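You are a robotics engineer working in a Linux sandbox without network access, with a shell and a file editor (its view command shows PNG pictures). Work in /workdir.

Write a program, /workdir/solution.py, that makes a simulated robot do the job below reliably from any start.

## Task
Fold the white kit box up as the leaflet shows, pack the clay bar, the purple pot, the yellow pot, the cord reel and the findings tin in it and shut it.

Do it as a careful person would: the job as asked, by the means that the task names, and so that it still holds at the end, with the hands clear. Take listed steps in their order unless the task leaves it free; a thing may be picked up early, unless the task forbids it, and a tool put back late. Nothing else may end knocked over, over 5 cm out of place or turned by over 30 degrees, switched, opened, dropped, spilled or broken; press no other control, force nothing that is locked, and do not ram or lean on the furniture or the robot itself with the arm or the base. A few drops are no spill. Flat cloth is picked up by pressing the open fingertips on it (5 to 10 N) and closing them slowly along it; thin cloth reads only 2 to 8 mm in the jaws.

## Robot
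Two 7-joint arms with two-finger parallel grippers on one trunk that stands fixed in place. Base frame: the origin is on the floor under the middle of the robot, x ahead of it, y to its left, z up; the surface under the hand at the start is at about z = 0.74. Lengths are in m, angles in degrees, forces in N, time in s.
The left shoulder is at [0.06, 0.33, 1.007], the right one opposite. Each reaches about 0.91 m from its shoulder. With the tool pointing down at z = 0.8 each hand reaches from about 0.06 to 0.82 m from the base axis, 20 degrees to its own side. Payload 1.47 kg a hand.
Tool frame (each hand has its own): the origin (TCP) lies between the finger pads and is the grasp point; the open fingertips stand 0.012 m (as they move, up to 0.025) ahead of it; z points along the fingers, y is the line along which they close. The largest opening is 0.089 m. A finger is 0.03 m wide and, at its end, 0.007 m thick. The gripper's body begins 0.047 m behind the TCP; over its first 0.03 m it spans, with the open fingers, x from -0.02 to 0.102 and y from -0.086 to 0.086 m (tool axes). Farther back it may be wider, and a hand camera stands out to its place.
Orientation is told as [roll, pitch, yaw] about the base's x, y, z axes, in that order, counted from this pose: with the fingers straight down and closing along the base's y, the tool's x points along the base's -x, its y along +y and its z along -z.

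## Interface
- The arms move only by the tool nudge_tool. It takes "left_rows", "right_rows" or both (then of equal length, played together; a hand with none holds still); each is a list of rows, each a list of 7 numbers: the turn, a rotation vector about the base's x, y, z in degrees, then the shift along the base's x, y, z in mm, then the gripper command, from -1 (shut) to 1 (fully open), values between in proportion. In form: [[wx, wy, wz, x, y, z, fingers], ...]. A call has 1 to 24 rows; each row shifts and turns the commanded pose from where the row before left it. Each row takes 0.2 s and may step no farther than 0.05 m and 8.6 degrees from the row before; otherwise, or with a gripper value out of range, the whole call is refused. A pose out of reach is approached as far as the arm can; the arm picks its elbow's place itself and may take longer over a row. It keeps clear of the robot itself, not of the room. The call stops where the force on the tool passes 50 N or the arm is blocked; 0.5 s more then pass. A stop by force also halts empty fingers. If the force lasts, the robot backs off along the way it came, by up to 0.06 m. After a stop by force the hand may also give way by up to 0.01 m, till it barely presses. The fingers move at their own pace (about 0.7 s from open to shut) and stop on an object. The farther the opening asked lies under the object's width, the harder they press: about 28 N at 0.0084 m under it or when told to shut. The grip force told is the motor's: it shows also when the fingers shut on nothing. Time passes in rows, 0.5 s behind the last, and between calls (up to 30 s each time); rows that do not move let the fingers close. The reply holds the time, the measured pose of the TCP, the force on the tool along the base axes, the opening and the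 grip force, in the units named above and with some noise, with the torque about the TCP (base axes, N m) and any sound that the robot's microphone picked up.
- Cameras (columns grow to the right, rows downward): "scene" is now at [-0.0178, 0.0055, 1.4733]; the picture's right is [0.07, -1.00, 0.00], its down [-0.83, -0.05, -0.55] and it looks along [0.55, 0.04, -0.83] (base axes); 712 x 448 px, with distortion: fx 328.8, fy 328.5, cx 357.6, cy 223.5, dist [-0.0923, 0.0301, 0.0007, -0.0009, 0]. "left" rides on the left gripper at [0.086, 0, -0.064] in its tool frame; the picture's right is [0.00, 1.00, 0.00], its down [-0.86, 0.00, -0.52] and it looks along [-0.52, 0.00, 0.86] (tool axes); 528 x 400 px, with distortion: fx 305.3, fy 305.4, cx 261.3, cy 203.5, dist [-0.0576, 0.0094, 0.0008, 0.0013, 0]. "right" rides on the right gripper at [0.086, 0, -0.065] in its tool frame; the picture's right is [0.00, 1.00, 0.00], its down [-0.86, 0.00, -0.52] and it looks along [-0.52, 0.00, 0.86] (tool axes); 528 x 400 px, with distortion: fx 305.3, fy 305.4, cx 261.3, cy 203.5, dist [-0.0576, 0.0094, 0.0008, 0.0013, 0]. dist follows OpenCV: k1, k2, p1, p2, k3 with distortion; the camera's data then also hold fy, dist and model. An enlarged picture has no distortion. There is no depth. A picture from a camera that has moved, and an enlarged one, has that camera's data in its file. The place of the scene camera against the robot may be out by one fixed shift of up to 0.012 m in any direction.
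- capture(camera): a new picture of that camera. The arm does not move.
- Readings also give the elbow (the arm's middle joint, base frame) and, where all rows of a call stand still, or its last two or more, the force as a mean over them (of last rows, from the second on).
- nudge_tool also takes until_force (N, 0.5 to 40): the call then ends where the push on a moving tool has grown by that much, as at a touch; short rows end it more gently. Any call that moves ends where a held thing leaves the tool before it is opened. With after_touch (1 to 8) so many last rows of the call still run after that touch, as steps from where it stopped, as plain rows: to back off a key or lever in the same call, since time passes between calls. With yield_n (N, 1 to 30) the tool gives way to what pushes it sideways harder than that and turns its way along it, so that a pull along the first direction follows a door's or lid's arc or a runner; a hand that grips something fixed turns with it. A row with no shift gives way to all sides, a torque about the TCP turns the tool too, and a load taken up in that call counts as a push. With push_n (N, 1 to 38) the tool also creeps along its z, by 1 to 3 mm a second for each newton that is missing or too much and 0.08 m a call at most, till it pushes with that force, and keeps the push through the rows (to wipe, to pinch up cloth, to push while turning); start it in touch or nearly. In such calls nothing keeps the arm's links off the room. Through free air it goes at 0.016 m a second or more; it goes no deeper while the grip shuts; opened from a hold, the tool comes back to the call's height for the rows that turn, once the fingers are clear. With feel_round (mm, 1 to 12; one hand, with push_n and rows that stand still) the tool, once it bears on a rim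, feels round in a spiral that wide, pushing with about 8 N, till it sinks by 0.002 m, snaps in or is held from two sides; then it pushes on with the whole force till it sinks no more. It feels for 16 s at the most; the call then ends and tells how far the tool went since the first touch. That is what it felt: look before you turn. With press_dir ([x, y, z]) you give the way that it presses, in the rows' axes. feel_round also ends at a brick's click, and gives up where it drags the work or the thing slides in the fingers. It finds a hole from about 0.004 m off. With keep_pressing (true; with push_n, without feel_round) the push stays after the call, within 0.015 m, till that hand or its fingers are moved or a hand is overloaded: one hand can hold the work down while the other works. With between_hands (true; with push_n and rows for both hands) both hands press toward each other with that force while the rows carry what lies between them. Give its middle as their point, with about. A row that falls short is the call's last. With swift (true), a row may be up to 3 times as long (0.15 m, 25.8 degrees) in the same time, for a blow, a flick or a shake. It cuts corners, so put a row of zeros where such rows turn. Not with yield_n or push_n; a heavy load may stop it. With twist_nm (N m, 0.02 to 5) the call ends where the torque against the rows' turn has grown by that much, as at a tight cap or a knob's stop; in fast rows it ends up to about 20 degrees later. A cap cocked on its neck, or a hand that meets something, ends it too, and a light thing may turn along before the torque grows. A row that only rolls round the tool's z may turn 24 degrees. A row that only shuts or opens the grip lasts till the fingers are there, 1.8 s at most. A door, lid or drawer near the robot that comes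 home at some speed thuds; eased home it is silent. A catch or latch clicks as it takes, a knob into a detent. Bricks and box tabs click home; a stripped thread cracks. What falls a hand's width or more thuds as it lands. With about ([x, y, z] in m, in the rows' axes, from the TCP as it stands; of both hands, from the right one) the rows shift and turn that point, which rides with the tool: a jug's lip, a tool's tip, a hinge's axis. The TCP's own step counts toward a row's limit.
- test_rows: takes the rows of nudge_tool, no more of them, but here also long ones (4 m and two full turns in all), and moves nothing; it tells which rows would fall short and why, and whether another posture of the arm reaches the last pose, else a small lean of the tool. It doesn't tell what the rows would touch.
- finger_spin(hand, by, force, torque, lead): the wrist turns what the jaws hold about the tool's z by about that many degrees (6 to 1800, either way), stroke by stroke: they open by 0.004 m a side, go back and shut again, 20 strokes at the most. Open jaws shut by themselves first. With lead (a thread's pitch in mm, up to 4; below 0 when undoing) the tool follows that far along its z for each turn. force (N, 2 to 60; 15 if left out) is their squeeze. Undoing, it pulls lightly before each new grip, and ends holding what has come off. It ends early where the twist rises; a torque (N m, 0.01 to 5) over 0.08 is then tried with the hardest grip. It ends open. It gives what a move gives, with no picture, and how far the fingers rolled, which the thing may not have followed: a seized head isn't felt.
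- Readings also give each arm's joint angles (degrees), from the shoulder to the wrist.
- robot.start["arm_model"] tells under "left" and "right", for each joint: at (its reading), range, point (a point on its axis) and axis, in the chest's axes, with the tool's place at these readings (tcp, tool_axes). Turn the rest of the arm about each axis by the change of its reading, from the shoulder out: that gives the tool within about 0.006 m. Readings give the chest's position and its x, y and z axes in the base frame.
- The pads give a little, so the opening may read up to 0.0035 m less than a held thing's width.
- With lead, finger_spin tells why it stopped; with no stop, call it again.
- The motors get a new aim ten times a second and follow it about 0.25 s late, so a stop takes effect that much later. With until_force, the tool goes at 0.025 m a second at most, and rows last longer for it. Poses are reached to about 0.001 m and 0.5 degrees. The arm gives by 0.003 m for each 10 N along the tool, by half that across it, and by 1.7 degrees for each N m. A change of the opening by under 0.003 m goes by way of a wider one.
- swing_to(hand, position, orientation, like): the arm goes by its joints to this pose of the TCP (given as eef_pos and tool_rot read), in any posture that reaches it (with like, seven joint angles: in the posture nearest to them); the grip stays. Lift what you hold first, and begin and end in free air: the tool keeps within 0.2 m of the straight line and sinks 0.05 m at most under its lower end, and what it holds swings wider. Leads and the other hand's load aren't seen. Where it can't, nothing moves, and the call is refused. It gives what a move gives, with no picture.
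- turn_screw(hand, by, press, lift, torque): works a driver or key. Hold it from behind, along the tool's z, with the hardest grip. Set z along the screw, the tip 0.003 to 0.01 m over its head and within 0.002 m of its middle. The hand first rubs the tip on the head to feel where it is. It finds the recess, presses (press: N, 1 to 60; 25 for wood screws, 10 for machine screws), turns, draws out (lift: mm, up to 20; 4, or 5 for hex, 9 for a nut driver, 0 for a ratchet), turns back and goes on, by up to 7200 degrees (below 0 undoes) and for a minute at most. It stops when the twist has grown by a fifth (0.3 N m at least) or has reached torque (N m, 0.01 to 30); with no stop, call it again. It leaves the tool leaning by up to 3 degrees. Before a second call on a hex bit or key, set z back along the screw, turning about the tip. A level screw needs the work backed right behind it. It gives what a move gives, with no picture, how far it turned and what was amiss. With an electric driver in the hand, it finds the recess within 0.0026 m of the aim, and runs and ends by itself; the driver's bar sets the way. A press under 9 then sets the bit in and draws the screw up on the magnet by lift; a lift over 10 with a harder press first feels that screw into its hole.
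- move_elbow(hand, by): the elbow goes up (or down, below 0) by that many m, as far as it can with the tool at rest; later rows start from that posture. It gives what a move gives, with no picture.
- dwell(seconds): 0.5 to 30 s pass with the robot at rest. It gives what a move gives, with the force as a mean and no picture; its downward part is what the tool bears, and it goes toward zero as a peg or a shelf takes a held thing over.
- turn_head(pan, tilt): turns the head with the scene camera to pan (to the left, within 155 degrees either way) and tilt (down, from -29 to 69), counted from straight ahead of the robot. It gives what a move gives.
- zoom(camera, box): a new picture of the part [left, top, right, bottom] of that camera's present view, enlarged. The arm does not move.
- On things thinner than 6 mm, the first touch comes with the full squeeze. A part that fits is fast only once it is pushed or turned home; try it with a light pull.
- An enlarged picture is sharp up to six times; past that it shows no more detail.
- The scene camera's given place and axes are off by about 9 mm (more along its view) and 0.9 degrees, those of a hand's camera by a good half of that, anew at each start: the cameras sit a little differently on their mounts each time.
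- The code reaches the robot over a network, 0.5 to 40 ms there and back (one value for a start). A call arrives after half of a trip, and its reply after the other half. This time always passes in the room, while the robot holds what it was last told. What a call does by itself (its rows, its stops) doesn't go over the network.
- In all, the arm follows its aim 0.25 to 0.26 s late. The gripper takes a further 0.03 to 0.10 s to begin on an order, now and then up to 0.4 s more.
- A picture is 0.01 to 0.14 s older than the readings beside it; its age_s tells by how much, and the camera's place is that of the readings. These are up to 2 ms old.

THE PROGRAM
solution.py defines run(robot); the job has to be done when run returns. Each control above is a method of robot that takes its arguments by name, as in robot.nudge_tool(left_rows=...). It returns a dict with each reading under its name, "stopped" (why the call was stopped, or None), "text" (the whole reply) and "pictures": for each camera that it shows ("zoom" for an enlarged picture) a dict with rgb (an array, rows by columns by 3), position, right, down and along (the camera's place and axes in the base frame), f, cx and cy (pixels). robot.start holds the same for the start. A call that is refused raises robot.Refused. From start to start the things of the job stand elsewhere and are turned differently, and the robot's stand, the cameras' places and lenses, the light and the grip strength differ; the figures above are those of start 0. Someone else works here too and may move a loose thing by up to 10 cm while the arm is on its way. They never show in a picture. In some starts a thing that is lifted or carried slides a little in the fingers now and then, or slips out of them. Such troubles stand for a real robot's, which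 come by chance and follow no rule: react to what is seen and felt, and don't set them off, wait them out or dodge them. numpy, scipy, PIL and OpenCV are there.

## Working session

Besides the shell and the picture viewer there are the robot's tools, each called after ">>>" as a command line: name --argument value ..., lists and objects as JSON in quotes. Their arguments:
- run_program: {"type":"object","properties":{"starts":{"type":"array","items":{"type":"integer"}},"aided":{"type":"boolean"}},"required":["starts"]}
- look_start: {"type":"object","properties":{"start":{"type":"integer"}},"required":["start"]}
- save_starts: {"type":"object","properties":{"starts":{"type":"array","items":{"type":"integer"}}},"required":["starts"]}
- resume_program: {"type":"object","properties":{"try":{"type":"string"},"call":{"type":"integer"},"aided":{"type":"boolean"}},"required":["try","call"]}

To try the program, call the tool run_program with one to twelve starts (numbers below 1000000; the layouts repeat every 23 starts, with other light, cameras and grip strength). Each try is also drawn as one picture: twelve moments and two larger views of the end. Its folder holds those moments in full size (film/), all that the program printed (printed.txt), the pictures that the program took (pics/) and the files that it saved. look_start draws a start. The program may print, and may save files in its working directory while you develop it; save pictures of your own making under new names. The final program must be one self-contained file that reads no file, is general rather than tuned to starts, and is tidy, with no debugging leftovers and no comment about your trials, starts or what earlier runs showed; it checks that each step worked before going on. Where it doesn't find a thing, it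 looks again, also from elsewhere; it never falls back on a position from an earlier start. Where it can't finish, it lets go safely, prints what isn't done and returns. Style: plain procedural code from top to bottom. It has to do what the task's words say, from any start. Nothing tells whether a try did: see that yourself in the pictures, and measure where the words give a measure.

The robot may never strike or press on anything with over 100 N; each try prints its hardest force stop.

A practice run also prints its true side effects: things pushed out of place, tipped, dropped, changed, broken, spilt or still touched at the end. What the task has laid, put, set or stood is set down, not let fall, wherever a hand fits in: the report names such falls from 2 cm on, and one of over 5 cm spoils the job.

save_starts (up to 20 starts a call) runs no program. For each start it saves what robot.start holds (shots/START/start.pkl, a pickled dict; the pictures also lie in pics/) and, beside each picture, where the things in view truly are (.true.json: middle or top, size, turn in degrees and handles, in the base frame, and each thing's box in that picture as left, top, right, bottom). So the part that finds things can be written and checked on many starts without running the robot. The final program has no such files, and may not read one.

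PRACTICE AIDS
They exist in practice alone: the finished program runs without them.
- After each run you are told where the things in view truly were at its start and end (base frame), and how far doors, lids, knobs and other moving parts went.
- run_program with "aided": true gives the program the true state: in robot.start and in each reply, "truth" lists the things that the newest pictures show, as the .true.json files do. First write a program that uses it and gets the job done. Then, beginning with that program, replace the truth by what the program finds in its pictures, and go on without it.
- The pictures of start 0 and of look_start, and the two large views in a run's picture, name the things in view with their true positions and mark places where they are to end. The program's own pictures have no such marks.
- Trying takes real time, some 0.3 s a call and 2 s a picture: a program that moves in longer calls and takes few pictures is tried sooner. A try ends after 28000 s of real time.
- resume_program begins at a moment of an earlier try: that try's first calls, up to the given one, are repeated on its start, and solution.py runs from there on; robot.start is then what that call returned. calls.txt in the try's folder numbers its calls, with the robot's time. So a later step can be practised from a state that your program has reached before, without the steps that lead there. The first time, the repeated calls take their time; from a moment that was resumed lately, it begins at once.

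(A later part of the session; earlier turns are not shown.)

```bash
cd /workdir; cat src/p2.py
```

```text
# ---------------------------------------------------------------- the card

def mirrored(half):
    return half + [(x, -y) for x, y in reversed(half)]


def cut_card():
    """Each panel as it lies flat: what it hangs on, a point of its crease, the way out from there, its outline."""
    panels = {
        "floor": (None, (0, 0), (1, 0), mirrored([(-76.6, 89), (76.6, 89)])),
        "front": ("floor", (-76.6, 0), (-1, 0), mirrored([(-125.8, 90.5), (-76.6, 90.5)])),
        "rim": ("front", (-125.8, 0), (-1, 0), mirrored([(-132.6, 86), (-125.8, 86)])),
        "inner": ("rim", (-132.6, 0), (-1, 0), mirrored([(-179.5, 31), (-182.5, 33), (-182.5, 65), (-179.5, 67),
                                                         (-179.5, 83.3), (-132.6, 86)])),
        "back": ("floor", (76.6, 0), (1, 0), mirrored([(76.6, 89.5), (125.8, 89.5)])),
        "lid": ("back", (125.8, 0), (1, 0), mirrored([(125.8, 84.5), (268, 84.5)])),
        "flap": ("lid", (268, 0), (1, 0), mirrored([(268, 80), (308, 69)])),
    }
    for side, s in SIGN.items():
        for name, parent, crease, way, outline in (
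                ("side", "floor", (0, 89), (0, s), [(-73.3, 89), (-73.3, 138.2), (73.3, 138.2), (73.3, 89)]),
                ("front ear", side + " side", (-73.3, 0), (-1, 0),
                 [(-73.3, 92), (-133, 92), (-133, 126.5), (-113, 136.5), (-73.3, 136.5)]),
                ("back ear", side + " side", (73.3, 0), (1, 0),
                 [(73.3, 92), (129.5, 92), (129.5, 126.5), (109.5, 136.5), (73.3, 136.5)]),
                ("wing", "lid", (0, 84.5), (0, s),
                 [(131.5, 84.5), (137, 98.5), (148.5, 109.5), (161, 118), (178, 125.7), (246, 125.7), (263, 84.5)])):
            panels[side + " " + name] = (parent, (crease[0], s * crease[1]), way, [(x, s * y) for x, y in outline])
    return panels


PANELS = cut_card()


def inside(outline, points):
    """Which of the points lie within the outline."""
    x, y = points[..., 0], points[..., 1]
    odd = np.zeros(x.shape, bool)
    for (x0, y0), (x1, y1) in zip(outline, outline[1:] + outline[:1]):
        if y0 != y1:
            odd ^= ((y0 > y) != (y1 > y)) & (x < x0 + (y - y0) * (x1 - x0) / (y1 - y0))
    return odd


def edge_marks(name):
    """Points along a flat panel's cut edges, and the way out of the card at each."""
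    outline = PANELS[name][3]
    points, ways = [], []
    for a, b in zip(np.array(outline), np.roll(outline, -1, 0)):
        length = np.linalg.norm(b - a)
        out = np.array([b[1] - a[1], a[0] - b[0]]) / length
        if inside(outline, (a + b) / 2 + out / 2):
            out = -out
        for along in np.arange(2 + (length - 4) % 4 / 2, length - 1.9, 4):
            point = a + (b - a) * along / length
            if not any(inside(other[3], point + out / 2) for other in PANELS.values()):
                points.append([*point, 0])
                ways.append([*out, 0])
    return np.array(points).reshape(-1, 3), np.array(ways).reshape(-1, 3)


MARKS = {name: edge_marks(name) for name in PANELS}


def panel_frames(folds):
    """For each panel, the turn and shift that take it from flat to folded."""
    frames = {}
    for name, (parent, crease, way, _) in PANELS.items():
        axes, origin = frames.get(parent, (np.eye(3), np.zeros(3)))
        fold = rotation(np.array([way[1], -way[0], 0]) * folds[name])
        pivot = np.array([*crease, 1.5])
        frames[name] = (axes @ fold, origin + axes @ (pivot - fold @ pivot))
    return frames


# ---------------------------------------------------------------- pictures

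def arm_shapes():
    """Both arms as rods (one end, the other, radius) in the world."""
    rods = []
    for hand in SIGN:
        origin, axes = world_tool(hand)
        x, y, z = axes.T
        wide = opening(hand) / 2
        elbow = np.array(S["now"][hand + "_elbow"]) * 1000
        rods += [(hand, origin + 22 * z + s * wide * y, origin - 30 * z + s * wide * y, 22) for s in (1, -1)]
        rods += [(hand, origin - 45 * z - (25 + wide) * y, origin - 45 * z + (25 + wide) * y, 32),
                 (hand, origin - 70 * z, origin - 70 * z + 85 * x, 35), (hand, origin - 90 * z, origin - 260 * z, 68),
                 (None, origin - 270 * z, elbow, 95), (None, elbow, np.array([60, 330 * SIGN[hand], 1007]), 80)]
    return rods


def as_view(picture, camera):
    rods = [rod[1:] for rod in arm_shapes() if rod[0] != camera]
    if camera in SIGN:
        rods += [rod[1:] for rod in arm_shapes() if rod[0] == camera][:2]
    return {"camera": camera, "rgb": np.asarray(picture["rgb"], np.float32), "arms": rods,
            "origin": np.array(picture["position"]) * 1000,
            "axes": np.array([picture["right"], picture["down"], picture["along"]]).T,
            "focus": np.array([picture["f"], picture.get("fy", picture["f"])]),
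            "middle": np.array([picture["cx"], picture["cy"]]), "lens": picture.get("dist", [0] * 5)}


def capture(camera):
    return as_view(S["robot"].capture(camera=camera)["pictures"][camera], camera)


def zoom(world_points):
    """An enlarged picture from the head that takes in these points."""
    pixels = project(S["overview"], world_points)
    height, width = S["overview"]["rgb"].shape[:2]
    low, high = pixels.min(0), pixels.max(0)
    half = np.array([width, height]) / 2 * np.clip(np.max((high - low) / (width, height)), 1 / 6, 1)
    middle = np.clip((low + high) / 2, half, (width, height) - half)
    box = [int(v) for v in (*(middle - half), *(middle + half))]
    return as_view(S["robot"].zoom(camera="scene", box=box)["pictures"]["zoom"], "scene")


def eye(view):
    """The camera's place and axes in the world, corrected for how it sits on its mount."""
    error = S["mount"][view["camera"]]
    return view["origin"] + view["axes"] @ error[:3], view["axes"] @ rotation(error[3:])


def project(view, world_points):
    origin, axes = eye(view)
    local = (world_points - origin) @ axes
    x, y = (np.clip(local[..., k] / np.maximum(local[..., 2], 1), -1.6, 1.6) for k in (0, 1))
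    k1, k2, p1, p2, k3 = view["lens"]
    r2 = x * x + y * y
    scale = 1 + r2 * (k1 + r2 * (k2 + r2 * k3))
    bent = np.stack([x * scale + 2 * p1 * x * y + p2 * (r2 + 2 * x * x),
                     y * scale + 2 * p2 * x * y + p1 * (r2 + 2 * y * y)], -1)
    return bent * view["focus"] + view["middle"]


def sample(image, pixels):
    u, v = pixels[..., 0].astype(np.float32), pixels[..., 1].astype(np.float32)
    return cv2.remap(image, u, v, cv2.INTER_LINEAR, borderMode=cv2.BORDER_REPLICATE)


def in_sight(view, world_points):
    """Which points are in the picture and not behind an arm."""
    origin = eye(view)[0]
    pixels = project(view, world_points)
    free = np.all((pixels > 4) & (pixels < np.array(view["rgb"].shape[1::-1]) - 5), -1)
    rays = world_points - origin
    rays = rays / np.linalg.norm(rays, axis=-1, keepdims=True)
    for a, b, radius in view["arms"]:
        for part in np.linspace(0, 1, int(2 * np.linalg.norm(b - a) / radius) + 2):
            ball = a + (b - a) * part - origin
            along = np.maximum(rays @ ball, 0)
            free &= ball @ ball - along ** 2 > radius ** 2
    return free


def level_grid(centre, half, size, height):
    """World points on a level square, x along the columns and y along the rows."""
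    steps = np.arange(-round(half / size), round(half / size) + 1) * size
    x, y = np.meshgrid(centre[0] + steps, centre[1] + steps)
    return np.stack([x, y, np.full(x.shape, S["table"] + height)], -1)


def from_above(view, grid):
    """The picture laid onto a level grid."""
    pixels = project(view, grid)
    middle = len(grid) // 2
    blur = 0.4 * np.linalg.norm(pixels[middle, middle + 1] - pixels[middle, middle])
    return sample(cv2.GaussianBlur(view["rgb"], (0, 0), max(blur, 0.3)), pixels)


# ---------------------------------------------------------------- seeing the box

def card_edges(view, names, box, folds):
    """Where the camera sees these panels' cut edges: each a point of the face, one 1 mm outside and one 1 mm on."""
    frames = panel_frames(folds)
    camera = to_box(eye(view)[0], box)
    marks = []
    for name in names:
        axes, origin = frames[name]
        points, ways = MARKS[name]
        height = (camera - origin) @ axes[:, 2] - 1.5
        face = points + 3 * UP * (height > 0)
        if abs(height) > 0.03 * np.linalg.norm(camera):
            marks += list(np.stack([face, face + ways, face + np.cross(UP, ways)], 1) @ axes.T + origin)
    marks = np.array(marks).reshape(-1, 3, 3)
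    points = marks[:, 0]
    rays = (camera - points) / np.linalg.norm(camera - points, axis=1, keepdims=True)
    seen = in_sight(view, to_world(points, box))
    for name, (axes, origin) in frames.items():
        start, way = (points - origin) @ axes, rays @ axes
        far = (1.5 - start[:, 2]) / np.where(abs(way[:, 2]) < 1e-6, 1e-6, way[:, 2])
        seen &= ~((far > 1) & inside(PANELS[name][3], start + way * far[:, None]))
        beside = (3 * marks[:, 1] - 2 * points - origin) @ axes
        seen &= ~((abs(beside[:, 2] - 1.5) < 2.5) & inside(PANELS[name][3], beside))
    return marks[seen]


def find_edges(view, world_marks, span):
    """Near each mark, where the picture falls from light to dark: that pixel, mm per pixel outward, the contrast."""
    pixels = project(view, world_marks)
    along = pixels[:, 2] - pixels[:, 0]
    along /= np.linalg.norm(along, axis=1, keepdims=True)
    out = along[:, ::-1] * (1, -1)
    out *= np.where(np.sum(out * (pixels[:, 1] - pixels[:, 0]), 1, keepdims=True) < 0, -1, 1)
    scale = view["focus"][0] / np.linalg.norm(world_marks[:, 0] - eye(view)[0], axis=1, keepdims=True)
    offsets = np.arange(-span - 2.5, span + 2.6, 0.25)
    line = pixels[:, :1] + (out * scale)[:, None] * offsets[:, None]
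    blue = np.ascontiguousarray(view["rgb"][..., 2])
    profile = sum(sample(blue, line + (along * scale * k)[:, None]) for k in (-1.3, 0, 1.3)) / 3
    profile = cv2.GaussianBlur(profile, (9, 1), 1.5)
    fall = (profile[:, :-8] - profile[:, 8:])[:, 5:-5]
    fall = fall / (np.maximum(profile[:, :-8], profile[:, 8:])[:, 5:-5].max(1, keepdims=True) + 20)
    offsets = offsets[9:-9]
    peak = np.argmax((fall * (1 - 0.4 * (offsets / span) ** 2))[:, 1:-1], 1) + 1
    before, at, after = (fall[np.arange(len(fall)), peak + k] for k in (-1, 0, 1))
    found = offsets[peak] + np.clip(0.125 * (after - before) / np.maximum(2 * at - before - after, 1e-6), -0.25, 0.25)
    return pixels[:, 0] + out * scale * found[:, None], out / scale, at


def match_edges(view, names, box, span):
    marks = card_edges(view, names, box, S["folds"])
    if len(marks) < 10:
        raise RuntimeError("the box is hidden")
    pixels, out, contrast = find_edges(view, to_world(marks, box), span)
    clear = contrast > 0.08
    return marks[clear, 0], pixels[clear], out[clear]


def misfit(view, match, box):
    points, pixels, out = match
    return np.sum((project(view, to_world(points, box)) - pixels) * out, 1)


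def fit_box(view, names, box, spans):
    """The box's pose laid onto the picture's edges, and the share of the edges in sight that agree with it."""
    start = np.array(box, float)
    for span in spans:
        match = match_edges(view, names, box, span)
        box = least_squares(lambda pose: np.r_[misfit(view, match, pose), 0.1 * (pose - start)], box,
                            loss="cauchy", f_scale=span / 5).x
    return box, np.sum(abs(misfit(view, match, box)) < 1) / len(card_edges(view, names, box, S["folds"]))


def search_box(view, names, centre, reach, yaws, size):
    """How well the box can explain the picture's edges within reach of a centre, and the pose that does so."""
    grid = level_grid(centre, reach + 345, size, 3)
    blue = cv2.GaussianBlur(np.log(from_above(view, grid)[..., 2] + 12), (0, 0), 1.2)
    slope = np.stack(np.gradient(blue)[::-1], -1)
    slope *= in_sight(view, grid)[..., None] / (np.linalg.norm(slope, axis=-1, keepdims=True) + 0.05)
    slope = cv2.GaussianBlur(slope.astype(np.float32), (0, 0), 1)
    camera, half = eye(view)[0], round(345 / size)
    best = (-1, None)
    for yaw in yaws:
        box = (centre[0], centre[1], yaw)
        rays = to_world(card_edges({**view, "arms": []}, names, box, S["folds"]), box) - camera
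        flat = (camera + rays * (grid[0, 0, 2] - camera[2]) / rays[..., 2:])[..., :2] - centre[:2]
        inward = (flat[:, 2] - flat[:, 0])[:, ::-1] * (1, -1)
        inward *= (np.sign(np.sum(inward * (flat[:, 0] - flat[:, 1]), 1)) / np.linalg.norm(inward, axis=1))[:, None]
        cells = np.clip(np.round(flat[:, 0] / size).astype(int) + half, 0, 2 * half)
        shape = np.zeros((2 * half + 1, 2 * half + 1, 2), np.float32)
        np.add.at(shape, (cells[:, 1], cells[:, 0]), inward / max(len(cells), 1))
        _, score, _, (column, row) = cv2.minMaxLoc(cv2.matchTemplate(slope, shape, cv2.TM_CCORR))
        if score > best[0]:
            best = (score, np.array([*grid[row + half, column + half, :2], yaw]))
    return best


def box_picture(margin=25):
    corners = [np.c_[PANELS[name][3], np.zeros(len(PANELS[name][3]))] @ axes.T + origin
               for name, (axes, origin) in panel_frames(S["folds"]).items()]
    corners = to_world(np.concatenate(corners))
    return zoom(np.concatenate([corners + margin * way for way in np.r_[np.eye(3), -np.eye(3)]]))


def family(name):
    """A panel and all that hang on it."""
    return [name] + [member for child in PANELS if PANELS[child][0] == name for member in family(child)]


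def measure_fold(view, name, angles, names):
    """The angle of a panel's crease at which the named panels' edges fit the picture best."""
    def fit(angle):
        marks = to_world(card_edges(view, names, S["box"], {**S["folds"], name: angle}))
        if len(marks) < 3:
            return 0
        pixels, out, contrast = find_edges(view, marks, 2.5)
        error = np.sum((project(view, marks[:, 0]) - pixels) * out, 1)
        return np.sum(np.clip(contrast, 0, 0.25) * np.exp(-0.5 * error ** 2)) / (len(marks) + 10)

    rough = max(angles, key=fit)
    S["folds"][name] = max(rough + np.arange(-2, 2.1, 0.5), key=fit)


def look():
    """Find the box again by its steady panels, near where it was or else farther off. Gives the picture."""
    view = box_picture()
    box, share = fit_box(view, S["steady"], S["box"], (7, 4, 2))
    if share < 0.6:
        view = box_picture(130)
        rough = search_box(view, S["steady"], S["box"], 130, S["box"][2] + np.arange(-45, 46, 3), 4)[1]
        rough = search_box(view, S["steady"], rough, 10, rough[2] + np.arange(-3, 3.1, 1), 2)[1]
        box, share = max((box, share), fit_box(view, S["steady"], rough, (5, 3, 2)), key=lambda fit: fit[1])
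    if share < 0.4:
        raise RuntimeError("the box was lost from sight")
    S["box"] = box
    return view


def calibrate(views):
    """Find the flat card's pose together with how each camera sits on its mount."""
    cameras = sorted({view["camera"] for view in views})
    poses = []
    for view in views:
        rough = search_box(view, PANELS, S["box"], 55, S["box"][2] + np.arange(-5, 5.1, 1), 2.5)[1]
        poses.append(fit_box(view, PANELS, rough, (10, 7))[0])

    def misfits(guess):
        S["box"] = guess[:3]
        S["mount"].update(zip(cameras, guess[3:].reshape(-1, 6)))
        belief = guess[3:].reshape(-1, 6) / (20, 20, 20, 2, 2, 2)
        return np.concatenate([misfit(view, match, S["box"]) for view, match in zip(views, matches)] + list(belief))

    guess = np.r_[S["box"], np.zeros(6 * len(cameras))]
    for span, loss in ((7, "soft_l1"), (5, "cauchy"), (3, "cauchy"), (2, "cauchy")):
        matches = [match_edges(view, PANELS, pose, span) for view, pose in zip(views, poses)]
        guess = least_squares(misfits, guess, loss=loss, f_scale=span / 5, x_scale="jac").x
        errors = misfits(guess)
        poses = [S["box"]] * len(views)
    return np.mean(abs(errors) < 1)


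def find_box():
    """Look round for the flat card, feel how high the table is and fix the card's pose from several sides."""
    for pan, tilt in ((-5, 52), (-45, 50), (35, 50), (-5, 35)):
        S["now"] = S["robot"].turn_head(pan=pan, tilt=tilt)
        score, S["box"] = search_box(capture("scene"), PANELS, np.array([550, 9.0 * pan]), 400, range(-180, 180, 4), 5)
        if score > 0.35:
            break
    else:
        raise RuntimeError("the flat box was not found")
    S["now"] = S["robot"].turn_head(pan=bearing(S["box"]) - 8, tilt=52)
    S["overview"] = capture("scene")
    views = [box_picture(50)]
    for hand in SIGN:
        for ahead, aside, swing in ((-70, 0, 90), (90, 0, 90), (10, -30, -90)):
            place = about_z(bearing(S["box"]) - S["box"][2]) @ (ahead, aside * SIGN[hand], 210)
            travel(hand, place, (swing * -SIGN[hand] - S["box"][2], 0, 0), grip=1)
            pause(0.5)
            views.append(capture(hand))
        if hand == "left":
            travel(hand, (0, 0, 25), (0, 0, 0))
            if not shift(hand, (0, 0, -45), 20, until_force=3):
                raise RuntimeError("the table was not felt")
            S["table"] += tip(hand)[2] - 3.3
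        park(hand)
    if calibrate(views) < 0.7:
        raise RuntimeError("the pictures of the flat box do not agree")
```

```bash
cd /workdir; cat src/p3.py src/p4.py
```

```text
# ---------------------------------------------------------------- seeing the things

WOOD, CARD = (165, 128, 78), (200, 190, 168)
THINGS = {  # length, width, height; size of the patch on top; colours of patch, top and side
    "clay bar": ((70, 28, 22), (44, 27), (190, 178, 152), (190, 160, 92), (105, 82, 42)),
    "findings tin": ((44, 44, 20), (35, 35), (178, 165, 148), (150, 138, 120), (95, 75, 52)),
    "cord reel": ((40, 40, 24), (30, 30), (58, 110, 68), (175, 152, 105), (22, 48, 26)),
    "purple pot": ((39, 39, 25), (33, 33), (102, 76, 135), (42, 32, 32), (52, 38, 55)),
    "yellow pot": ((39, 39, 25), (33, 33), (205, 158, 28), (45, 35, 22), (80, 60, 25)),
}
LOOKALIKE = {"clay bar": "findings tin", "findings tin": "clay bar"}


def tones(rgb):
    """Brightness and two hues, in which light and colour cast are mere offsets."""
    red, green, blue = np.moveaxis(np.log(np.asarray(rgb, np.float32) + 20), -1, 0)
    return np.stack([0.7 * green, 2.5 * (red - green), 1.5 * (blue - green)], -1).astype(np.float32)


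def likeness(name, yaw, slant, ground, size):
    """How a thing looks on a level grid at the height of its top, seen at a slant."""
    (length, width, height), patch, patch_colour, top_colour, side_colour = THINGS[name]
    steps = np.arange(-round((length / 2 + 9) / size), round((length / 2 + 9) / size) + 1) * size
    grid = np.stack(np.meshgrid(steps, steps), -1)
    image = np.zeros((*grid.shape[:2], 3)) + ground
    layers = [(slant * drop, (length, width), side_colour) for drop in np.linspace(height, 0, 8)]
    for middle, extent, colour in layers + [(0, (length, width), top_colour), (0, patch, patch_colour)]:
        local = abs((grid - middle) @ about_z(yaw)[:2, :2])
        if length == width:
            outside = np.linalg.norm(local, axis=-1) - extent[0] / 2
        else:
            outside = np.max(local - np.divide(extent, 2), -1)
        image += (colour - image) * np.clip(0.5 - outside / size, 0, 1)[..., None]
    return tones(cv2.GaussianBlur(image, (0, 0), 0.8))


def thing_scores(view, name, centre, reach, size, ground):
    """Over a level grid round a world point: how well the thing fits at each place, and at which yaw."""
    length, width, height = THINGS[name][0]
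    rim = round((length / 2 + 9) / size)
    grid = level_grid(centre, (round(reach / size) + rim) * size, size, height)
    image = tones(cv2.GaussianBlur(from_above(view, grid), (0, 0), 0.6))
    window = (2 * rim + 1,) * 2
    spread = np.sum(cv2.blur(image ** 2, window) - cv2.blur(image, window) ** 2, -1)[rim:-rim, rim:-rim]
    grid = grid[rim:-rim, rim:-rim]
    ray = eye(view)[0] - grid[len(grid) // 2, len(grid) // 2]
    yaws = np.arange(0, 180, 4 * size) if length != width else np.zeros(1)
    scores = []
    for yaw in yaws:
        shape = likeness(name, yaw, ray[:2] / (ray[2] + height), ground, size)
        shape -= shape.mean((0, 1))
        strength = np.sum(np.mean(shape ** 2, (0, 1)))
        overlap = cv2.matchTemplate(image, shape, cv2.TM_CCORR) / np.prod(window)
        scores.append(overlap / np.sqrt(strength * np.maximum(spread, 0.4 * strength)))
    return grid, np.max(scores, 0) * in_sight(view, grid), yaws[np.argmax(scores, 0)]


def spot(view, name, centre, reach, size, ground=WOOD):
    """The thing's best place and yaw in the world within reach of a point, and how well it fits there."""
    grid, scores, yaws = thing_scores(view, name, centre, reach, size, ground)
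    if name in LOOKALIKE:
        rival = thing_scores(view, LOOKALIKE[name], centre, reach, size, ground)[1].astype(np.float32)
        scores *= scores > cv2.dilate(rival, np.ones((round(50 / size) | 1,) * 2))
    best = np.unravel_index(np.argmax(scores), scores.shape)
    return np.array([*grid[best][:2], yaws[best]]), scores[best]


def see_thing(name, centre, reach):
    """Look closely for a thing on the table near a world point. Tells whether it is there."""
    view = zoom(level_grid(centre, reach + 45, reach + 45, 12).reshape(-1, 3))
    place, score = spot(view, name, centre, reach, 2)
    if score > 0.6:
        S["things"][name] = spot(view, name, place, 4, 0.8)[0]
    return score > 0.6


def find_thing(name):
    """Look for a thing where it last was, then all over the table."""
    if name in S["things"] and see_thing(name, S["things"][name], 60):
        return True
    S["things"].pop(name, None)
    place, score = spot(capture("scene"), name, S["box"][:2] + (130, -80), 460, 3)
    return score > 0.45 and see_thing(name, place, 30)


def chart_table(view):
    """Map how far each place lies from the table's edge and from whatever stands on it besides the job's things."""
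    grid = level_grid(S["box"][:2] + (60, -40), 560, 4, 0)
    tone = tones(from_above(view, grid))
    local, seen = to_box(grid), in_sight(view, grid)
    card = np.any([inside(panel[3], local) for panel in PANELS.values()], 0)
    from_card = cv2.distanceTransform(np.uint8(~card), cv2.DIST_L2, 5) * 4
    round_card = tone[(from_card > 12) & (from_card < 60) & seen]
    wood = np.median(round_card[round_card[:, 0] > np.median(round_card[:, 0])], 0)
    white = np.median(tone[card & seen], 0)
    woody = (tone[..., 1:] - white[1:]) @ (wood - white)[1:] / np.sum((wood - white)[1:] ** 2)
    bare = np.uint8(seen & (woody > 0.55) & (tone[..., 0] > wood[0] - 0.45))
    bare = cv2.morphologyEx(bare, cv2.MORPH_OPEN, np.ones((2, 2))) > 0
    parts = cv2.connectedComponents(np.uint8(bare | (from_card < 12)))[1]
    top = np.zeros(bare.shape, np.uint8)
    cv2.fillConvexPoly(top, cv2.convexHull(cv2.findNonZero(np.uint8(bare & (parts == np.median(parts[card]))))), 1)
    ledge = 4 * (cv2.distanceTransform(top, cv2.DIST_L2, 5) - cv2.distanceTransform(1 - top, cv2.DIST_L2, 5))
    clutter = seen & ~bare & (from_card > 12) & ((ledge > 20) | (ledge > -80) & (tone[..., 0] > wood[0] - 0.2) & (woody < 0.4))
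    for place in S["things"].values():
        clutter &= np.linalg.norm(grid[..., :2] - place[:2], axis=-1) > 65
    clutter = cv2.morphologyEx(np.uint8(clutter), cv2.MORPH_OPEN, np.ones((4, 4)))
    S["chart"] = {"corner": grid[0, 0, :2], "ledge": ledge, "room": 4 * cv2.distanceTransform(1 - clutter, cv2.DIST_L2, 5)}


def charted(kind, world_points):
    chart = S["chart"][kind]
    cells = np.clip(np.round((world_points[..., :2] - S["chart"]["corner"]) / 4).astype(int), 0, len(chart) - 1)
    return chart[cells[..., 1], cells[..., 0]]


def gap_to(name, world_points):
    """How far the points are from a thing's outline."""
    (length, width, _), (x, y, yaw) = THINGS[name][0], S["things"][name]
    local = abs((world_points[..., :2] - (x, y)) @ about_z(yaw)[:2, :2])
    if length == width:
        return np.linalg.norm(local, axis=-1) - length / 2
    return np.linalg.norm(np.maximum(local - (length / 2, width / 2), 0), axis=-1)


def survey():
    for name in THINGS:
        find_thing(name)
    chart_table(capture("scene"))


# ---------------------------------------------------------------- placing the box

def ring(outline, spacing=20):
    corners = np.array(outline, float)
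    return np.concatenate([np.linspace(a, b, int(np.linalg.norm(b - a) / spacing) + 1, endpoint=False)
                           for a, b in zip(corners, np.roll(corners, -1, 0))])


# For each stage: the card's outline, where fingertips come down beside it, what has to lie on the table,
# and the farthest places that the hands go to, each with the hands that may do it.
STAGES = {
    "tray": {
        "outline": ring(mirrored([(-182, 84), (-133, 86), (-133, 137), (129, 137), (132, 88), (176, 126), (247, 126),
                                  (268, 82), (308, 69)])),
        "fingers": mirrored([(-205, 0), (-190, 0), (-120, 132), (-8, 156), (8, 156), (120, 132)]),
        "resting": mirrored([(-165, 50), (-90, 100), (90, 100)]),
        "needs": [[("left", (50, 15, 3), (0, 15, 0))], [("left", (74, 0, 55), (0, 0, 0))],
                  [("left", (120, 78, 11), (0, 0, 15))], [("right", (120, -78, 11), (0, 0, -15))],
                  [("right", (0, -60, 3), (0, 0, 0))], [("right", (-40, -20, 40), (90, 0, -15))]]},
    "lid": {
        "outline": ring(mirrored([(-79, 91), (126, 90), (176, 126), (247, 126), (268, 82), (308, 69)])),
        "fingers": mirrored([(-110, 0), (200, 144), (220, 144), (325, 30)]),
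        "resting": mirrored([(-62, 72), (62, 72), (205, 50)]),
        "needs": [[("left", (325, 25, 50), (-90, 0, 10)), ("right", (325, -25, 50), (90, 0, -10))],
                  [("left", (205, 40, 3), (0, 0, 0))], [("right", (205, -40, 3), (0, 0, 0))],
                  [("right", (210, -82, 70), (0, 15, 0))], [("right", (260, 0, 90), (90, 0, -10))]]},
}


def laid_at(points, boxes):
    """Points of the box's frame in the world, for each of several poses."""
    x, y = np.array(points, float).T
    c, s = cosd(boxes[:, 2:]), sind(boxes[:, 2:])
    return np.stack([boxes[:, :1] + c * x - s * y, boxes[:, 1:2] + s * x + c * y], -1)


def swept(stage, boxes):
    """The outline on its way to each of the poses."""
    return np.concatenate([laid_at(stage["outline"], S["box"] + (boxes - S["box"]) * part)
                           for part in (0.25, 0.5, 0.75, 1)], 1)


def crowding(name, stage, boxes):
    """How deep a thing would reach into the room that the box and the fingers need at each pose."""
    return np.maximum(np.max(6 - gap_to(name, swept(stage, boxes)), 1),
                      np.max(21 - gap_to(name, laid_at(stage["fingers"], boxes)), 1)).clip(0)


def best_pose(stage):
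    """Where the box should lie: on the table, within both hands' reach, clear of all else and not far off."""
    x, y, yaw = S["box"]
    boxes = np.stack(np.meshgrid(x + np.arange(-260, 61, 10), y + np.arange(-200, 101, 10),
                                 yaw + np.arange(-60, 61, 4), indexing="ij"), -1).reshape(-1, 3)
    cost = 0.04 * np.linalg.norm((boxes - S["box"]) * (1, 1, 2), axis=1) + 3 * np.any(boxes != S["box"], 1)
    cost += 1.5 * (-boxes[:, 2]).clip(0) + 0.8 * (boxes[:, 2] - 22).clip(0)
    cost += 3 * np.max(14 - charted("ledge", laid_at(stage["resting"], boxes)), 1).clip(0)
    for ways in stage["needs"]:
        cost += np.min([stretch(*way, boxes) for way in ways], 0).clip(0)
    good = np.argsort(cost)[:3000]
    boxes, cost = boxes[good], cost[good]
    cost += 10 * np.max(15 - charted("room", swept(stage, boxes)), 1).clip(0)
    cost += 3 * np.max(45 - charted("room", laid_at(stage["fingers"], boxes)), 1).clip(0)
    for name in S["things"]:
        depth = crowding(name, stage, boxes)
        cost += np.minimum(3 * depth, 25 + 0.2 * depth)
    return boxes[np.argmin(cost)]


def slide_card(goal):
    """Press a fingertip on two opposite corners of the flat card's floor and draw it to a pose."""
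    end = 1 if S["box"][2] > bearing(S["box"]) else -1
    for hand, s in SIGN.items():
        travel(hand, (58 * end * s, 76 * s, 16), (0, 0, 0))
        touch_down(hand, 3)
    look()
    if max(np.linalg.norm(tip(hand)[:2] - (58 * end * s, 76 * s)) for hand, s in SIGN.items()) > 12:
        raise RuntimeError("the box has moved")
    count = int(np.linalg.norm((goal - S["box"]) * (1, 1, 2)) / 10) + 2
    poses = np.linspace(S["box"], goal, count + 1)
    rows = {}
    for hand in SIGN:
        path = to_box([to_world(tip(hand), pose) for pose in poses])
        rows[hand] = [[0, 0, 0, 0, 0, 0, -1]] * 4
        rows[hand] += [[0, 0, (goal[2] - S["box"][2]) / count, *way, -1] for way in np.diff(path, axis=0)]
    play(rows, push_n=8, press_dir=-UP)
    play({hand: [[0, 0, 0, 0, 0, 20, -1]] * 3 for hand in SIGN})


def slide_tray(goal):
    """Take the tray by its front wall and draw it to a pose."""
    travel("right", (-73, 0, 75), (90, 0, 0), grip=-0.2)
    look()
    move("right", (-73, 0, 70, 90, 0, 0), (-73, 0, 25), step=15)
    shift("right", (0, 0, 0), grip=-0.85)
    azimuth, *lean = turn_of("right")
    move("right", (*to_box(to_world(tip("right"), goal)), azimuth + goal[2] - S["box"][2], *lean), step=15)
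    shift("right", (0, 0, 0), grip=-0.2)
    shift("right", (0, 0, 60), 3)


def place_box(stage, slide):
    goal = best_pose(STAGES[stage])
    for _ in range(3):
        if np.linalg.norm((goal - S["box"]) * (1, 1, 3)) < 9:
            return
        slide(goal)
        S["box"] = goal.copy()
        for hand in SIGN:
            stand_by(hand)
        look()
    if np.linalg.norm((goal - S["box"]) * (1, 1, 3)) > 25:
        raise RuntimeError("the box did not slide into reach")
```

```bash
cd /workdir; cat src/p5.py src/p9.py src/dev.py tools/build.sh tools/sm.sh tools/ld.py tools/t_plan.py tools/last.sh
```

```text
# ---------------------------------------------------------------- folding the tray

def lowest_corner(hand):
    """How far a corner of the shut, leaning fingers lies under the middle of their tips."""
    return abs(world_tool(hand)[1][2, :2]) @ (15.5, 6.2)


def touch_down(hand, height):
    """Lower the hand until it touches what is expected at this height."""
    way = tip(hand)[2] - height + 5
    if not shift(hand, (0, 0, -way), int(way / 1.5), until_force=3):
        raise RuntimeError("the fingers found nothing under them")
    if tip(hand)[2] - lowest_corner(hand) > height + 5:
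        raise RuntimeError("the fingers came down on something else")


def hold_down(hand, x, y, turn=(0, 0, 0), newtons=25):
    """Pin the card to the table with one hand, and keep pressing."""
    travel(hand, (x, y, 16), turn)
    touch_down(hand, 3)
    touched = tip(hand)
    shift(hand, (0, 0, 0), 8, push_n=newtons, keep_pressing=True, press_dir=-UP)
    S["box"] = S["box"] + (*world_way(tip(hand) - touched)[:2], 0)


def pin(hand, x, y, turn=(0, 0, 0)):
    """Hold the card down and make sure that it lies where it is thought to."""
    hold_down(hand, x, y, turn)
    look()
    if np.linalg.norm(tip(hand)[:2] - (x, y)) > 12:
        raise RuntimeError("the box has moved")


def let_go(hand):
    shift(hand, (0, 0, 75), 4)
    stand_by(hand)


def check_fold(name, low, high, names=None):
    measure_fold(look(), name, range(0, 131, 3), names or [name])
    if not low <= S["folds"][name] <= high:
        raise RuntimeError(f"the {name} stands at {S['folds'][name]:.0f} degrees")


def lift_edge(hand, edge, out, turn, radius, newtons, angles=(28, 55)):
    """Press a fingertip against a flat panel's cut edge and carry it up along its arc, which starts the crease."""
    out = np.array([*out, 0.0])
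    travel(hand, (*edge, 9) + 10 * out, turn)
    level = lowest_corner(hand) + 0.4
    if not shift(hand, (0, 0, level - 1.5 - tip(hand)[2]), 8, until_force=2):
        shift(hand, (0, 0, level + 0.2 - tip(hand)[2]))
    if tip(hand)[2] > level + 1.8:
        raise RuntimeError("the fingers came down on something else")
    shift(hand, (0, 0, -1.2))
    shift(hand, (0, 0, 0), 8, push_n=newtons, press_dir=-out)
    shift(hand, (0, 0, 1.2))
    for start, end in zip((0, *angles), angles):
        arc = [radius * (out * cosd(a) + UP * sind(a)) for a in np.linspace(start, end, int((end - start) / 7) + 1)]
        middle = (start + end) / 2
        play({hand: [[0, 0, 0, *way, -1] for way in np.diff(arc, axis=0)]},
             push_n=newtons, press_dir=-out * cosd(middle) - UP * sind(middle))
        if np.linalg.norm(force(hand)) < 2.5:
            raise RuntimeError("the fingertip slipped off the card's edge")
    clear = tip(hand) + 15 * UP
    move(hand, clear, (*edge, clear[2]) + 18 * out)


def push_path(crease, out, radius, angles):
    """Where the fingertips are while they push a panel from outside through these angles."""
    out = np.array([*out, 0.0])
    path = []
    for a in angles:
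        if a <= 90:
            aside, height = radius * cosd(a) + 14, max(3, radius * sind(a) - 20)
        else:
            aside = (radius - 13) * cosd(a) + 1.5 * sind(a) + np.interp(a, (130, 160), (12.5, 6))
            height = (radius - 13) * sind(a) - 1.5 * cosd(a) - np.interp(a, (130, 160), (8, 0))
        path.append((*crease, 1.5) + aside * out + height * UP)
    return path


def push_over(hand, crease, out, turn, radius, angle, seconds):
    """Get under a started panel, push it over to an angle and hold it there until the crease has set."""
    path = push_path(crease, out, radius, (0, 30, 45, 60, 75, 90, *np.linspace(100, angle, int((angle - 82) / 11))))
    start = path[0] + np.r_[out, 0] * 4 + 1.5 * UP
    if np.linalg.norm(tip(hand) - start) > 60:
        travel(hand, start + 30 * UP, turn)
    move(hand, start, *path[1:], step=12)
    pause(seconds)
    move(hand, *path[-2:5:-2], path[5], path[4] + np.r_[out, 0] * 20 + 50 * UP, step=20)


def fold_side(hand):
    s, name = SIGN[hand], hand + " side"
    S["steady"] -= set(family(name))
    pin(OTHER[hand], 0, -60 * s)
    if S["folds"][name] < 20:
        lift_edge(hand, (0, 138.2 * s), (0, s), (0, 0, 0), 49.2, 14)
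    push_over(hand, (0, 89 * s), (0, s), (0, 0, 0), 49.2, 127, 8)
    let_go(OTHER[hand])
    stand_by(hand)
    check_fold(name, 62, 100, family(name))


def fold_ears(hand):
    """Sweep both ears of one side inward, then stand that side up again."""
    s = SIGN[hand]
    pin(OTHER[hand], 0, -60 * s)
    for end, ear in ((-1, hand + " front ear"), (1, hand + " back ear")):
        if S["folds"][ear] < 75:
            path = [(end * x, s * y, z) for x, y, z in (
                (120, 132, 10), (120, 95, 10), (120, 78, 11), (114, 64, 15), (102, 53, 21), (85, 48, 24), (68, 46, 24),
                (50, 52, 24), (40, 62, 24), (36, 72, 24), (42, 58, 24), (45, 70, 80))]
            travel(hand, path[0], (0, 0, 15 * s))
            move(hand, *path[1:10], step=10)
            pause(0.5)
            move(hand, *path[10:], step=20)
    travel(hand, (0, 140 * s, 15), (0, 0, 0))
    move(hand, (0, 115 * s, 20), (0, 102 * s, 24), step=10)
    pause(4)
    move(hand, (0, 135 * s, 24), (0, 140 * s, 80))
    let_go(OTHER[hand])
    stand_by(hand)
    view = look()
    measure_fold(view, hand + " side", range(40, 101, 3), [hand + " side"])
    for ear in (hand + " front ear", hand + " back ear"):
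        measure_fold(view, ear, range(0, 131, 3), [ear])
    if min(S["folds"][hand + " front ear"], S["folds"][hand + " back ear"]) < 75:
        raise RuntimeError("an ear is not folded in")


def raise_front():
    """Start the creases of the rim and the inner wall, then push the front wall upright."""
    S["steady"] -= set(family("front"))
    pin("left", 50, 15, (0, 15, 0))
    lift_edge("right", (-179.5, 0), (-1, 0), (90, 0, 0), 52, 8, (28, 55, 62))
    move("right", (-205, 0, 50, 0, -15, 0), (-205, 0, 6), (-190, 0, 6))
    move("right", (-175, 0, 15), *[(-85.9 - 95 * cosd(a), 0, 95 * sind(a) - 23.8) for a in (32, 42, 52)],
         *[(-92.6 - 77 * cosd(a), 0, 77 * sind(a) - 2.5) for a in (58, 70, 82, 92)], step=10)
    pause(4)
    move("right", (-130, 0, 72), (-175, 0, 55, 90, 0, 0))
    S["folds"].update(front=35, rim=17, inner=7)
    shift("left", (0, 0, 75), 4)


def lock_front():
    """Roll the front over the ears and press its tabs into their slots."""
    look()
    travel("left", (74, 0, 58), (0, 0, 0), grip=0.6, height=90)
    shift("left", (0, 0, -30), 15, until_force=9)
    shift("left", (0, 0, 0), 5, push_n=9, keep_pressing=True, press_dir=-UP)
    move("right", (-170, -20, 62, 90, 0, -15))
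    move("right", *[(x, -20, z) for x, z in ((-140, 62), (-120, 72), (-100, 78), (-80, 78), (-66, 76), (-56, 70),
                                             (-50, 62), (-46, 54), (-42, 47), (-40, 40), (-41, 33), (-43, 26),
                                             (-44, 21))], step=8)
    pause(6)
    shift("left", (0, 0, 45), 3)
    hold_down("left", 50, 15, (0, 15, 0), 35)
    shift("right", (0, 0, 14 - tip("right")[2]), 2)
    clicks = S["clicks"]
    for _ in range(14):
        shift("right", (-3, 0, 0.3), 2)
        if force("right")[0] > 19:
            break
    for _ in range(10):
        if S["clicks"] == clicks and force("right")[2] < 26:
            shift("right", (0, 0, -2), 2, push_n=28, press_dir=(-1, 0, 0))
    shift("right", (20, 0, 8), 3)
    shift("right", (0, 0, 70), 3)
    if S["clicks"] == clicks:
        raise RuntimeError("the front's tabs did not click home")
    S["folds"].update({"front": 90, "rim": 87, "inner": 93, "left side": 89, "right side": 89})
    look()
    travel("right", (-73, 0, 64), (90, 0, 0))
    touch_down("right", 53)
    shift("right", (0, 0, 0), 8, push_n=30, press_dir=-UP)
    let_go("right")
    let_go("left")
    look()


def run(robot):
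    S.update(robot=robot, now=robot.start, table=740.0, box=np.zeros(3), clicks=0, grip={"left": 1, "right": 1},
             folds=dict.fromkeys(PANELS, 0.0), steady=set(PANELS), things={},
             mount={camera: np.zeros(6) for camera in ("scene", "left", "right")})
    raise_arms()
    find_box()
    survey()
    place_box("tray", slide_card)
    for hand in ("right", "left"):
        fold_side(hand)
    for hand in ("right", "left"):
        fold_ears(hand)
    raise_front()
    lock_front()
    place_box("lid", slide_tray)


# ================= development only =================
import pickle, re, traceback, time
np.set_printoptions(precision=1, suppress=True, linewidth=200)
LOG = open('log.txt', 'w'); D = {'n': 0, 'T': {}, 'views': [], 'N': {}, 'last': {}, 'depth': 0}
def log(*a):
    LOG.write(re.sub(r'\[ ', '[', re.sub(' +', ' ', ' '.join(map(str, a)))) + '\n'); LOG.flush()
TN = {'left side':'left side','right side':'right side','left front ear':'left front ear','right front ear':'right front ear','left back ear':'left back ear','right back ear':'right back ear','front wall':'front','wall top':'rim','inner wall':'inner','back wall':'back','lid':'lid','lid flap':'flap','left lid wing':'left wing','right lid wing':'right wing'}
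SHORT = {'left side':'LS','right side':'RS','left front ear':'LF','right front ear':'RF','left back ear':'LB','right back ear':'RB','front':'FW','rim':'WT','inner':'IW','back':'BW','lid':'LID','flap':'FL','left wing':'LW','right wing':'RW'}
def true_box():
    N = D['N']
    if 'white kit box' not in N: return None
    b = N['white kit box']; yaw = b['yaw'] + 90; c = np.array(b['centre'][:2]) * 1000
    return np.array([*c, wrapped(yaw)])
def true_folds():
    return {TN[k]: v['now'] for k, v in D['N'].items() if k in TN}
def changes():
    s = ''
    for k, v in true_folds().items():
        if abs(v - D['last'].get(k, 0)) > 1.9: s += f'{SHORT[k]}{v:.0f} '; D['last'][k] = v
    b = true_box()
    if b is not None:
        e = np.r_[to_box((*b[:2], 0))[:2], wrapped(b[2] - S['box'][2]), D['N']['white kit box']['tilt']]
        if np.abs(e - D['last'].get('box', 0)).max() > 1.2: s += f'off{e.round().astype(int)} '; D['last']['box'] = e
    return s
class Proxy:
    def __init__(s, r): s.r = r; s.start = r.start; s.Refused = r.Refused; s.take(r.start)
    def take(s, rep):
        if 'truth' in rep:
            D['N'] = {t['name'].replace('white kit box ', ''): t for t in rep['truth']}; D['T'].update(D['N'])
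    def __getattr__(s, name):
        def f(**kw):
            rep = getattr(s.r, name)(**kw); D['n'] += 1; s.take(rep)
            if 'left_eef_pos' in rep:
                S['now'] = rep
                fr = [x.name for x in traceback.extract_stack()[:-1] if x.name not in ('play', 'f', 'w', '<module>', '<listcomp>')]
                t = f"{D['n']} [{rep['time_s']:.0f}] {'/'.join(fr[-3:])}: "
                for h in SIGN:
                    if h + '_rows' in kw or kw.get('hand') == h or (name == 'dwell' and np.linalg.norm(force(h)) > 1.5):
                        t += f"{h[0].upper()}{tip(h)} f{force(h)} " + (f"w{opening(h):.0f} " if opening(h) > .5 else '')
                t += changes()
                ey = rep['right_elbow'][1] * 1000; D['ey'] = min(D.get('ey', 0), ey)
                if ey < -345 and ('right_rows' in kw or kw.get('hand') == 'right'): t += f"ELBOW{ey:.0f} J{rep['right_joint angles'][:3]} "
                if rep['stopped']: t += 'STOP ' + ('touch' if 'as much as was asked' in rep['stopped'] else str(rep['stopped'])[:200])
                for l in rep['text'].split('\n'):
                    if l.strip() and not re.match(r'(time_s|left_|right_|chest|head pan|left joints|right joints|stopped in|stops so|hardest press)', l): t += ' | ' + l[:200]
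                log(t)
            return rep
        return f
_as_view = as_view
def as_view(picture, camera):
    v = _as_view(picture, camera)
    D['views'].append({'n': D['n'], 'view': {**v, 'rgb': v['rgb'].astype(np.uint8)}, 'truth': dict(D['N']), 'state': state()})
    return v
def state():
    import copy
    return copy.deepcopy({k: ({**v, 'rgb': np.zeros(v['rgb'].shape[:2] + (0,))} if k == 'overview' else v) for k, v in S.items() if k not in ('robot', 'now')})
def traced(name, show=None, mark=False):
    g = globals().get(name)
    if g is None: return
    def w(*a, **k):
        if mark: log('>>', name, *[x for x in a if isinstance(x, (str, int))], 'at call', D['n']); D.setdefault('marks', {})[D['n']] = state()
        r = g(*a, **k)
        if show: log('  ', name, show(r, *a))
        return r
    globals()[name] = w
def box_err():
    b = true_box()
    return f"box{S['box']} err{None if b is None else S['box'] - b}"
traced('calibrate', lambda r, *a: f"{r:.2f} {box_err()} table{S['table']:.1f} " + ' '.join(str(v) for v in S['mount'].values()))
traced('search_box', lambda r, *a: f"{r[0]:.2f} {r[1]}")
def thing_err(n):
    if n not in S['things'] or n not in D['T']: return f'{n}: -'
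    t = D['T'][n]; e = S['things'][n] - (*np.array(t['centre'][:2]) * 1000, t['yaw']); e[2] = (e[2] + 90) % 180 - 90 if n == 'clay bar' else 0
    return f'{n} err{e}'
traced('fit_box', lambda r, *a: f"{r[1]:.2f} err{r[0] - true_box() if true_box() is not None else None}")
traced('measure_fold', lambda r, v, n, *a: f"{n} {S['folds'][n]:.0f} true {true_folds().get(n)}")
traced('spot', lambda r, v, n, *a: f"{n} {r[1]:.2f}")
traced('find_thing', lambda r, n: thing_err(n))
traced('best_pose', lambda r, *a: f"{S['box']} -> {r}")
for _n in ('survey place_box fold_side fold_ears raise_front lock_front crease_flap crease_wing raise_lid pack shut_lid').split(): traced(_n, mark=True)
_run = run
def run(robot):
    p = Proxy(robot); t0 = time.time()
    try:
        if 'RESUME' in globals():
            S.update(pickle.loads(RESUME)); S['robot'] = p; S['now'] = robot.start; D['n'] = RESUME_N
            if 'left_eef_pos' not in robot.start: pause(0.5)
            dev_run()
        else: _run(p)
    except Exception: log(traceback.format_exc()[-900:])
    log('END real', round(time.time() - t0), 'elbow', D.get('ey'))
    pickle.dump({'views': D['views'], 'marks': D.get('marks', {}), 'end': state()}, open('data.pkl', 'wb'))
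#!/bin/bash
cd /workdir; cat src/p[0-9].py > prog.py; cat prog.py src/dev.py > solution.py; python3 -c "import ast;ast.parse(open('/workdir/solution.py').read())"
#!/bin/bash
# summary of the last batch of runs
cd /workdir; n=$(ls runs | tail -1 | cut -d_ -f1); n=${2:-$n}
for d in runs/${n}_*; do echo == $d; grep -E "${1:-calibrate|>>|measure_fold|Error|ELBOW|END|STOP stopped|leant|heard}" $d/log.txt | sed -e 's/| stops so far.*//' | cut -c1-${W:-170}; done
import sys,pickle,json,time,glob,copy
sys.path.insert(0,'/workdir/tools')
from mont import mont
exec(open('/workdir/prog.py').read())
np.set_printoptions(precision=1, suppress=True, linewidth=200)
TN = {'left side':'left side','right side':'right side','left front ear':'left front ear','right front ear':'right front ear','left back ear':'left back ear','right back ear':'right back ear','front wall':'front','wall top':'rim','inner wall':'inner','back wall':'back','lid':'lid','lid flap':'flap','left lid wing':'left wing','right lid wing':'right wing'}
def load(d):
    D=pickle.load(open(d+'/data.pkl','rb'))
    for v in D['views']: v['view']['rgb']=v['view']['rgb'].astype(np.float32)
    return D
def use(st): S.clear(); S.update(copy.deepcopy(st))
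def overlay(v,box=None,names=None,k=1.5,folds=None):
    box=S['box'] if box is None else box
    im=cv2.resize(v['rgb'].astype(np.uint8)[:,:,::-1],None,fx=k,fy=k,interpolation=cv2.INTER_CUBIC)
    m=card_edges(v,names or PANELS,box,folds or S['folds'])
    for p in project(v,to_world(m[:,0],box)): cv2.circle(im,tuple((((p+.5)*k-.5)*16).astype(int).tolist()),12,(0,0,255),-1,cv2.LINE_AA,4)
    return im
def tbox(T):
    b=T['white kit box']; return np.array([b['centre'][0]*1000,b['centre'][1]*1000,wrapped(b['yaw']+90)])
exec(open('/workdir/tools/ld.py').read())
def draw(v,tag):
    g=level_grid((560,S['chart']['corner'][1]+560),480,2.5,0)
    im=np.clip(from_above(v,g),0,255).astype(np.uint8)[:,:,::-1].copy()
    im[abs(charted('ledge',g))<5]=(0,255,0); im[charted('room',g)<1]//=3
    px=lambda p:((p-g[0,0,:2])/2.5).astype(np.int32)
    b0=S['box'].copy(); s=f"{tag} {b0} "
    for st,col in (('tray',(255,0,0)),('lid',(0,0,255))):
        t=time.time(); b=best_pose(STAGES[st])
        cv2.polylines(im,[px(laid_at(STAGES[st]['outline'],b[None])[0])],True,col,1)
        stv=max(min(float(stretch(*w,b)) for w in ways) for ways in STAGES[st]['needs'])
        s+=f"-> {b.round().astype(int)} s{stv:.0f} l{charted('ledge',laid_at(STAGES[st]['resting'],b[None])).min():.0f} "+' '.join(f"{n[:4]}{crowding(n,STAGES[st],b[None])[0]:.0f}" for n in S['things'] if crowding(n,STAGES[st],b[None])[0]>0)+' '
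        S['box']=b
    for n,p in S['things'].items(): cv2.circle(im,px(p[:2]).tolist(),8,(255,255,0),1)
    print(s); return np.ascontiguousarray(im.transpose(1,0,2)[::-1,::-1])
if __name__=='__main__':
  ims=[]
  for n in range(23):
    st=pickle.load(open(f'shots/{n}/start.pkl','rb')); T={}
    for cam in ('left','right','scene'):
        T.update({t['name']:t for t in json.load(open(f'shots/{n}/pics/000_{cam}.true.json'))['things']})
    S.update(now=st,table=740,box=tbox(T),mount={c:np.zeros(6) for c in ('scene','left','right')},folds={k:0 for k in PANELS})
    v=as_view(st['pictures']['scene'],'scene')
    b=search_box(v,PANELS,S['box'],50,S['box'][2]+np.arange(-4,4.1,1),2.5)[1]
    v['origin']=v['origin']-np.r_[(b-S['box'])[:2],0]
    S['things']={k:np.array([*np.array(T[k]['centre'][:2])*1000,T[k]['yaw']]) for k in THINGS}
    chart_table(v); ims.append(draw(v,n))
  mont(ims,'view/a.png',6,0.85)
#!/bin/bash
d=$(ls -d /workdir/runs/* | tail -${1:-1} | head -1); echo $d
```

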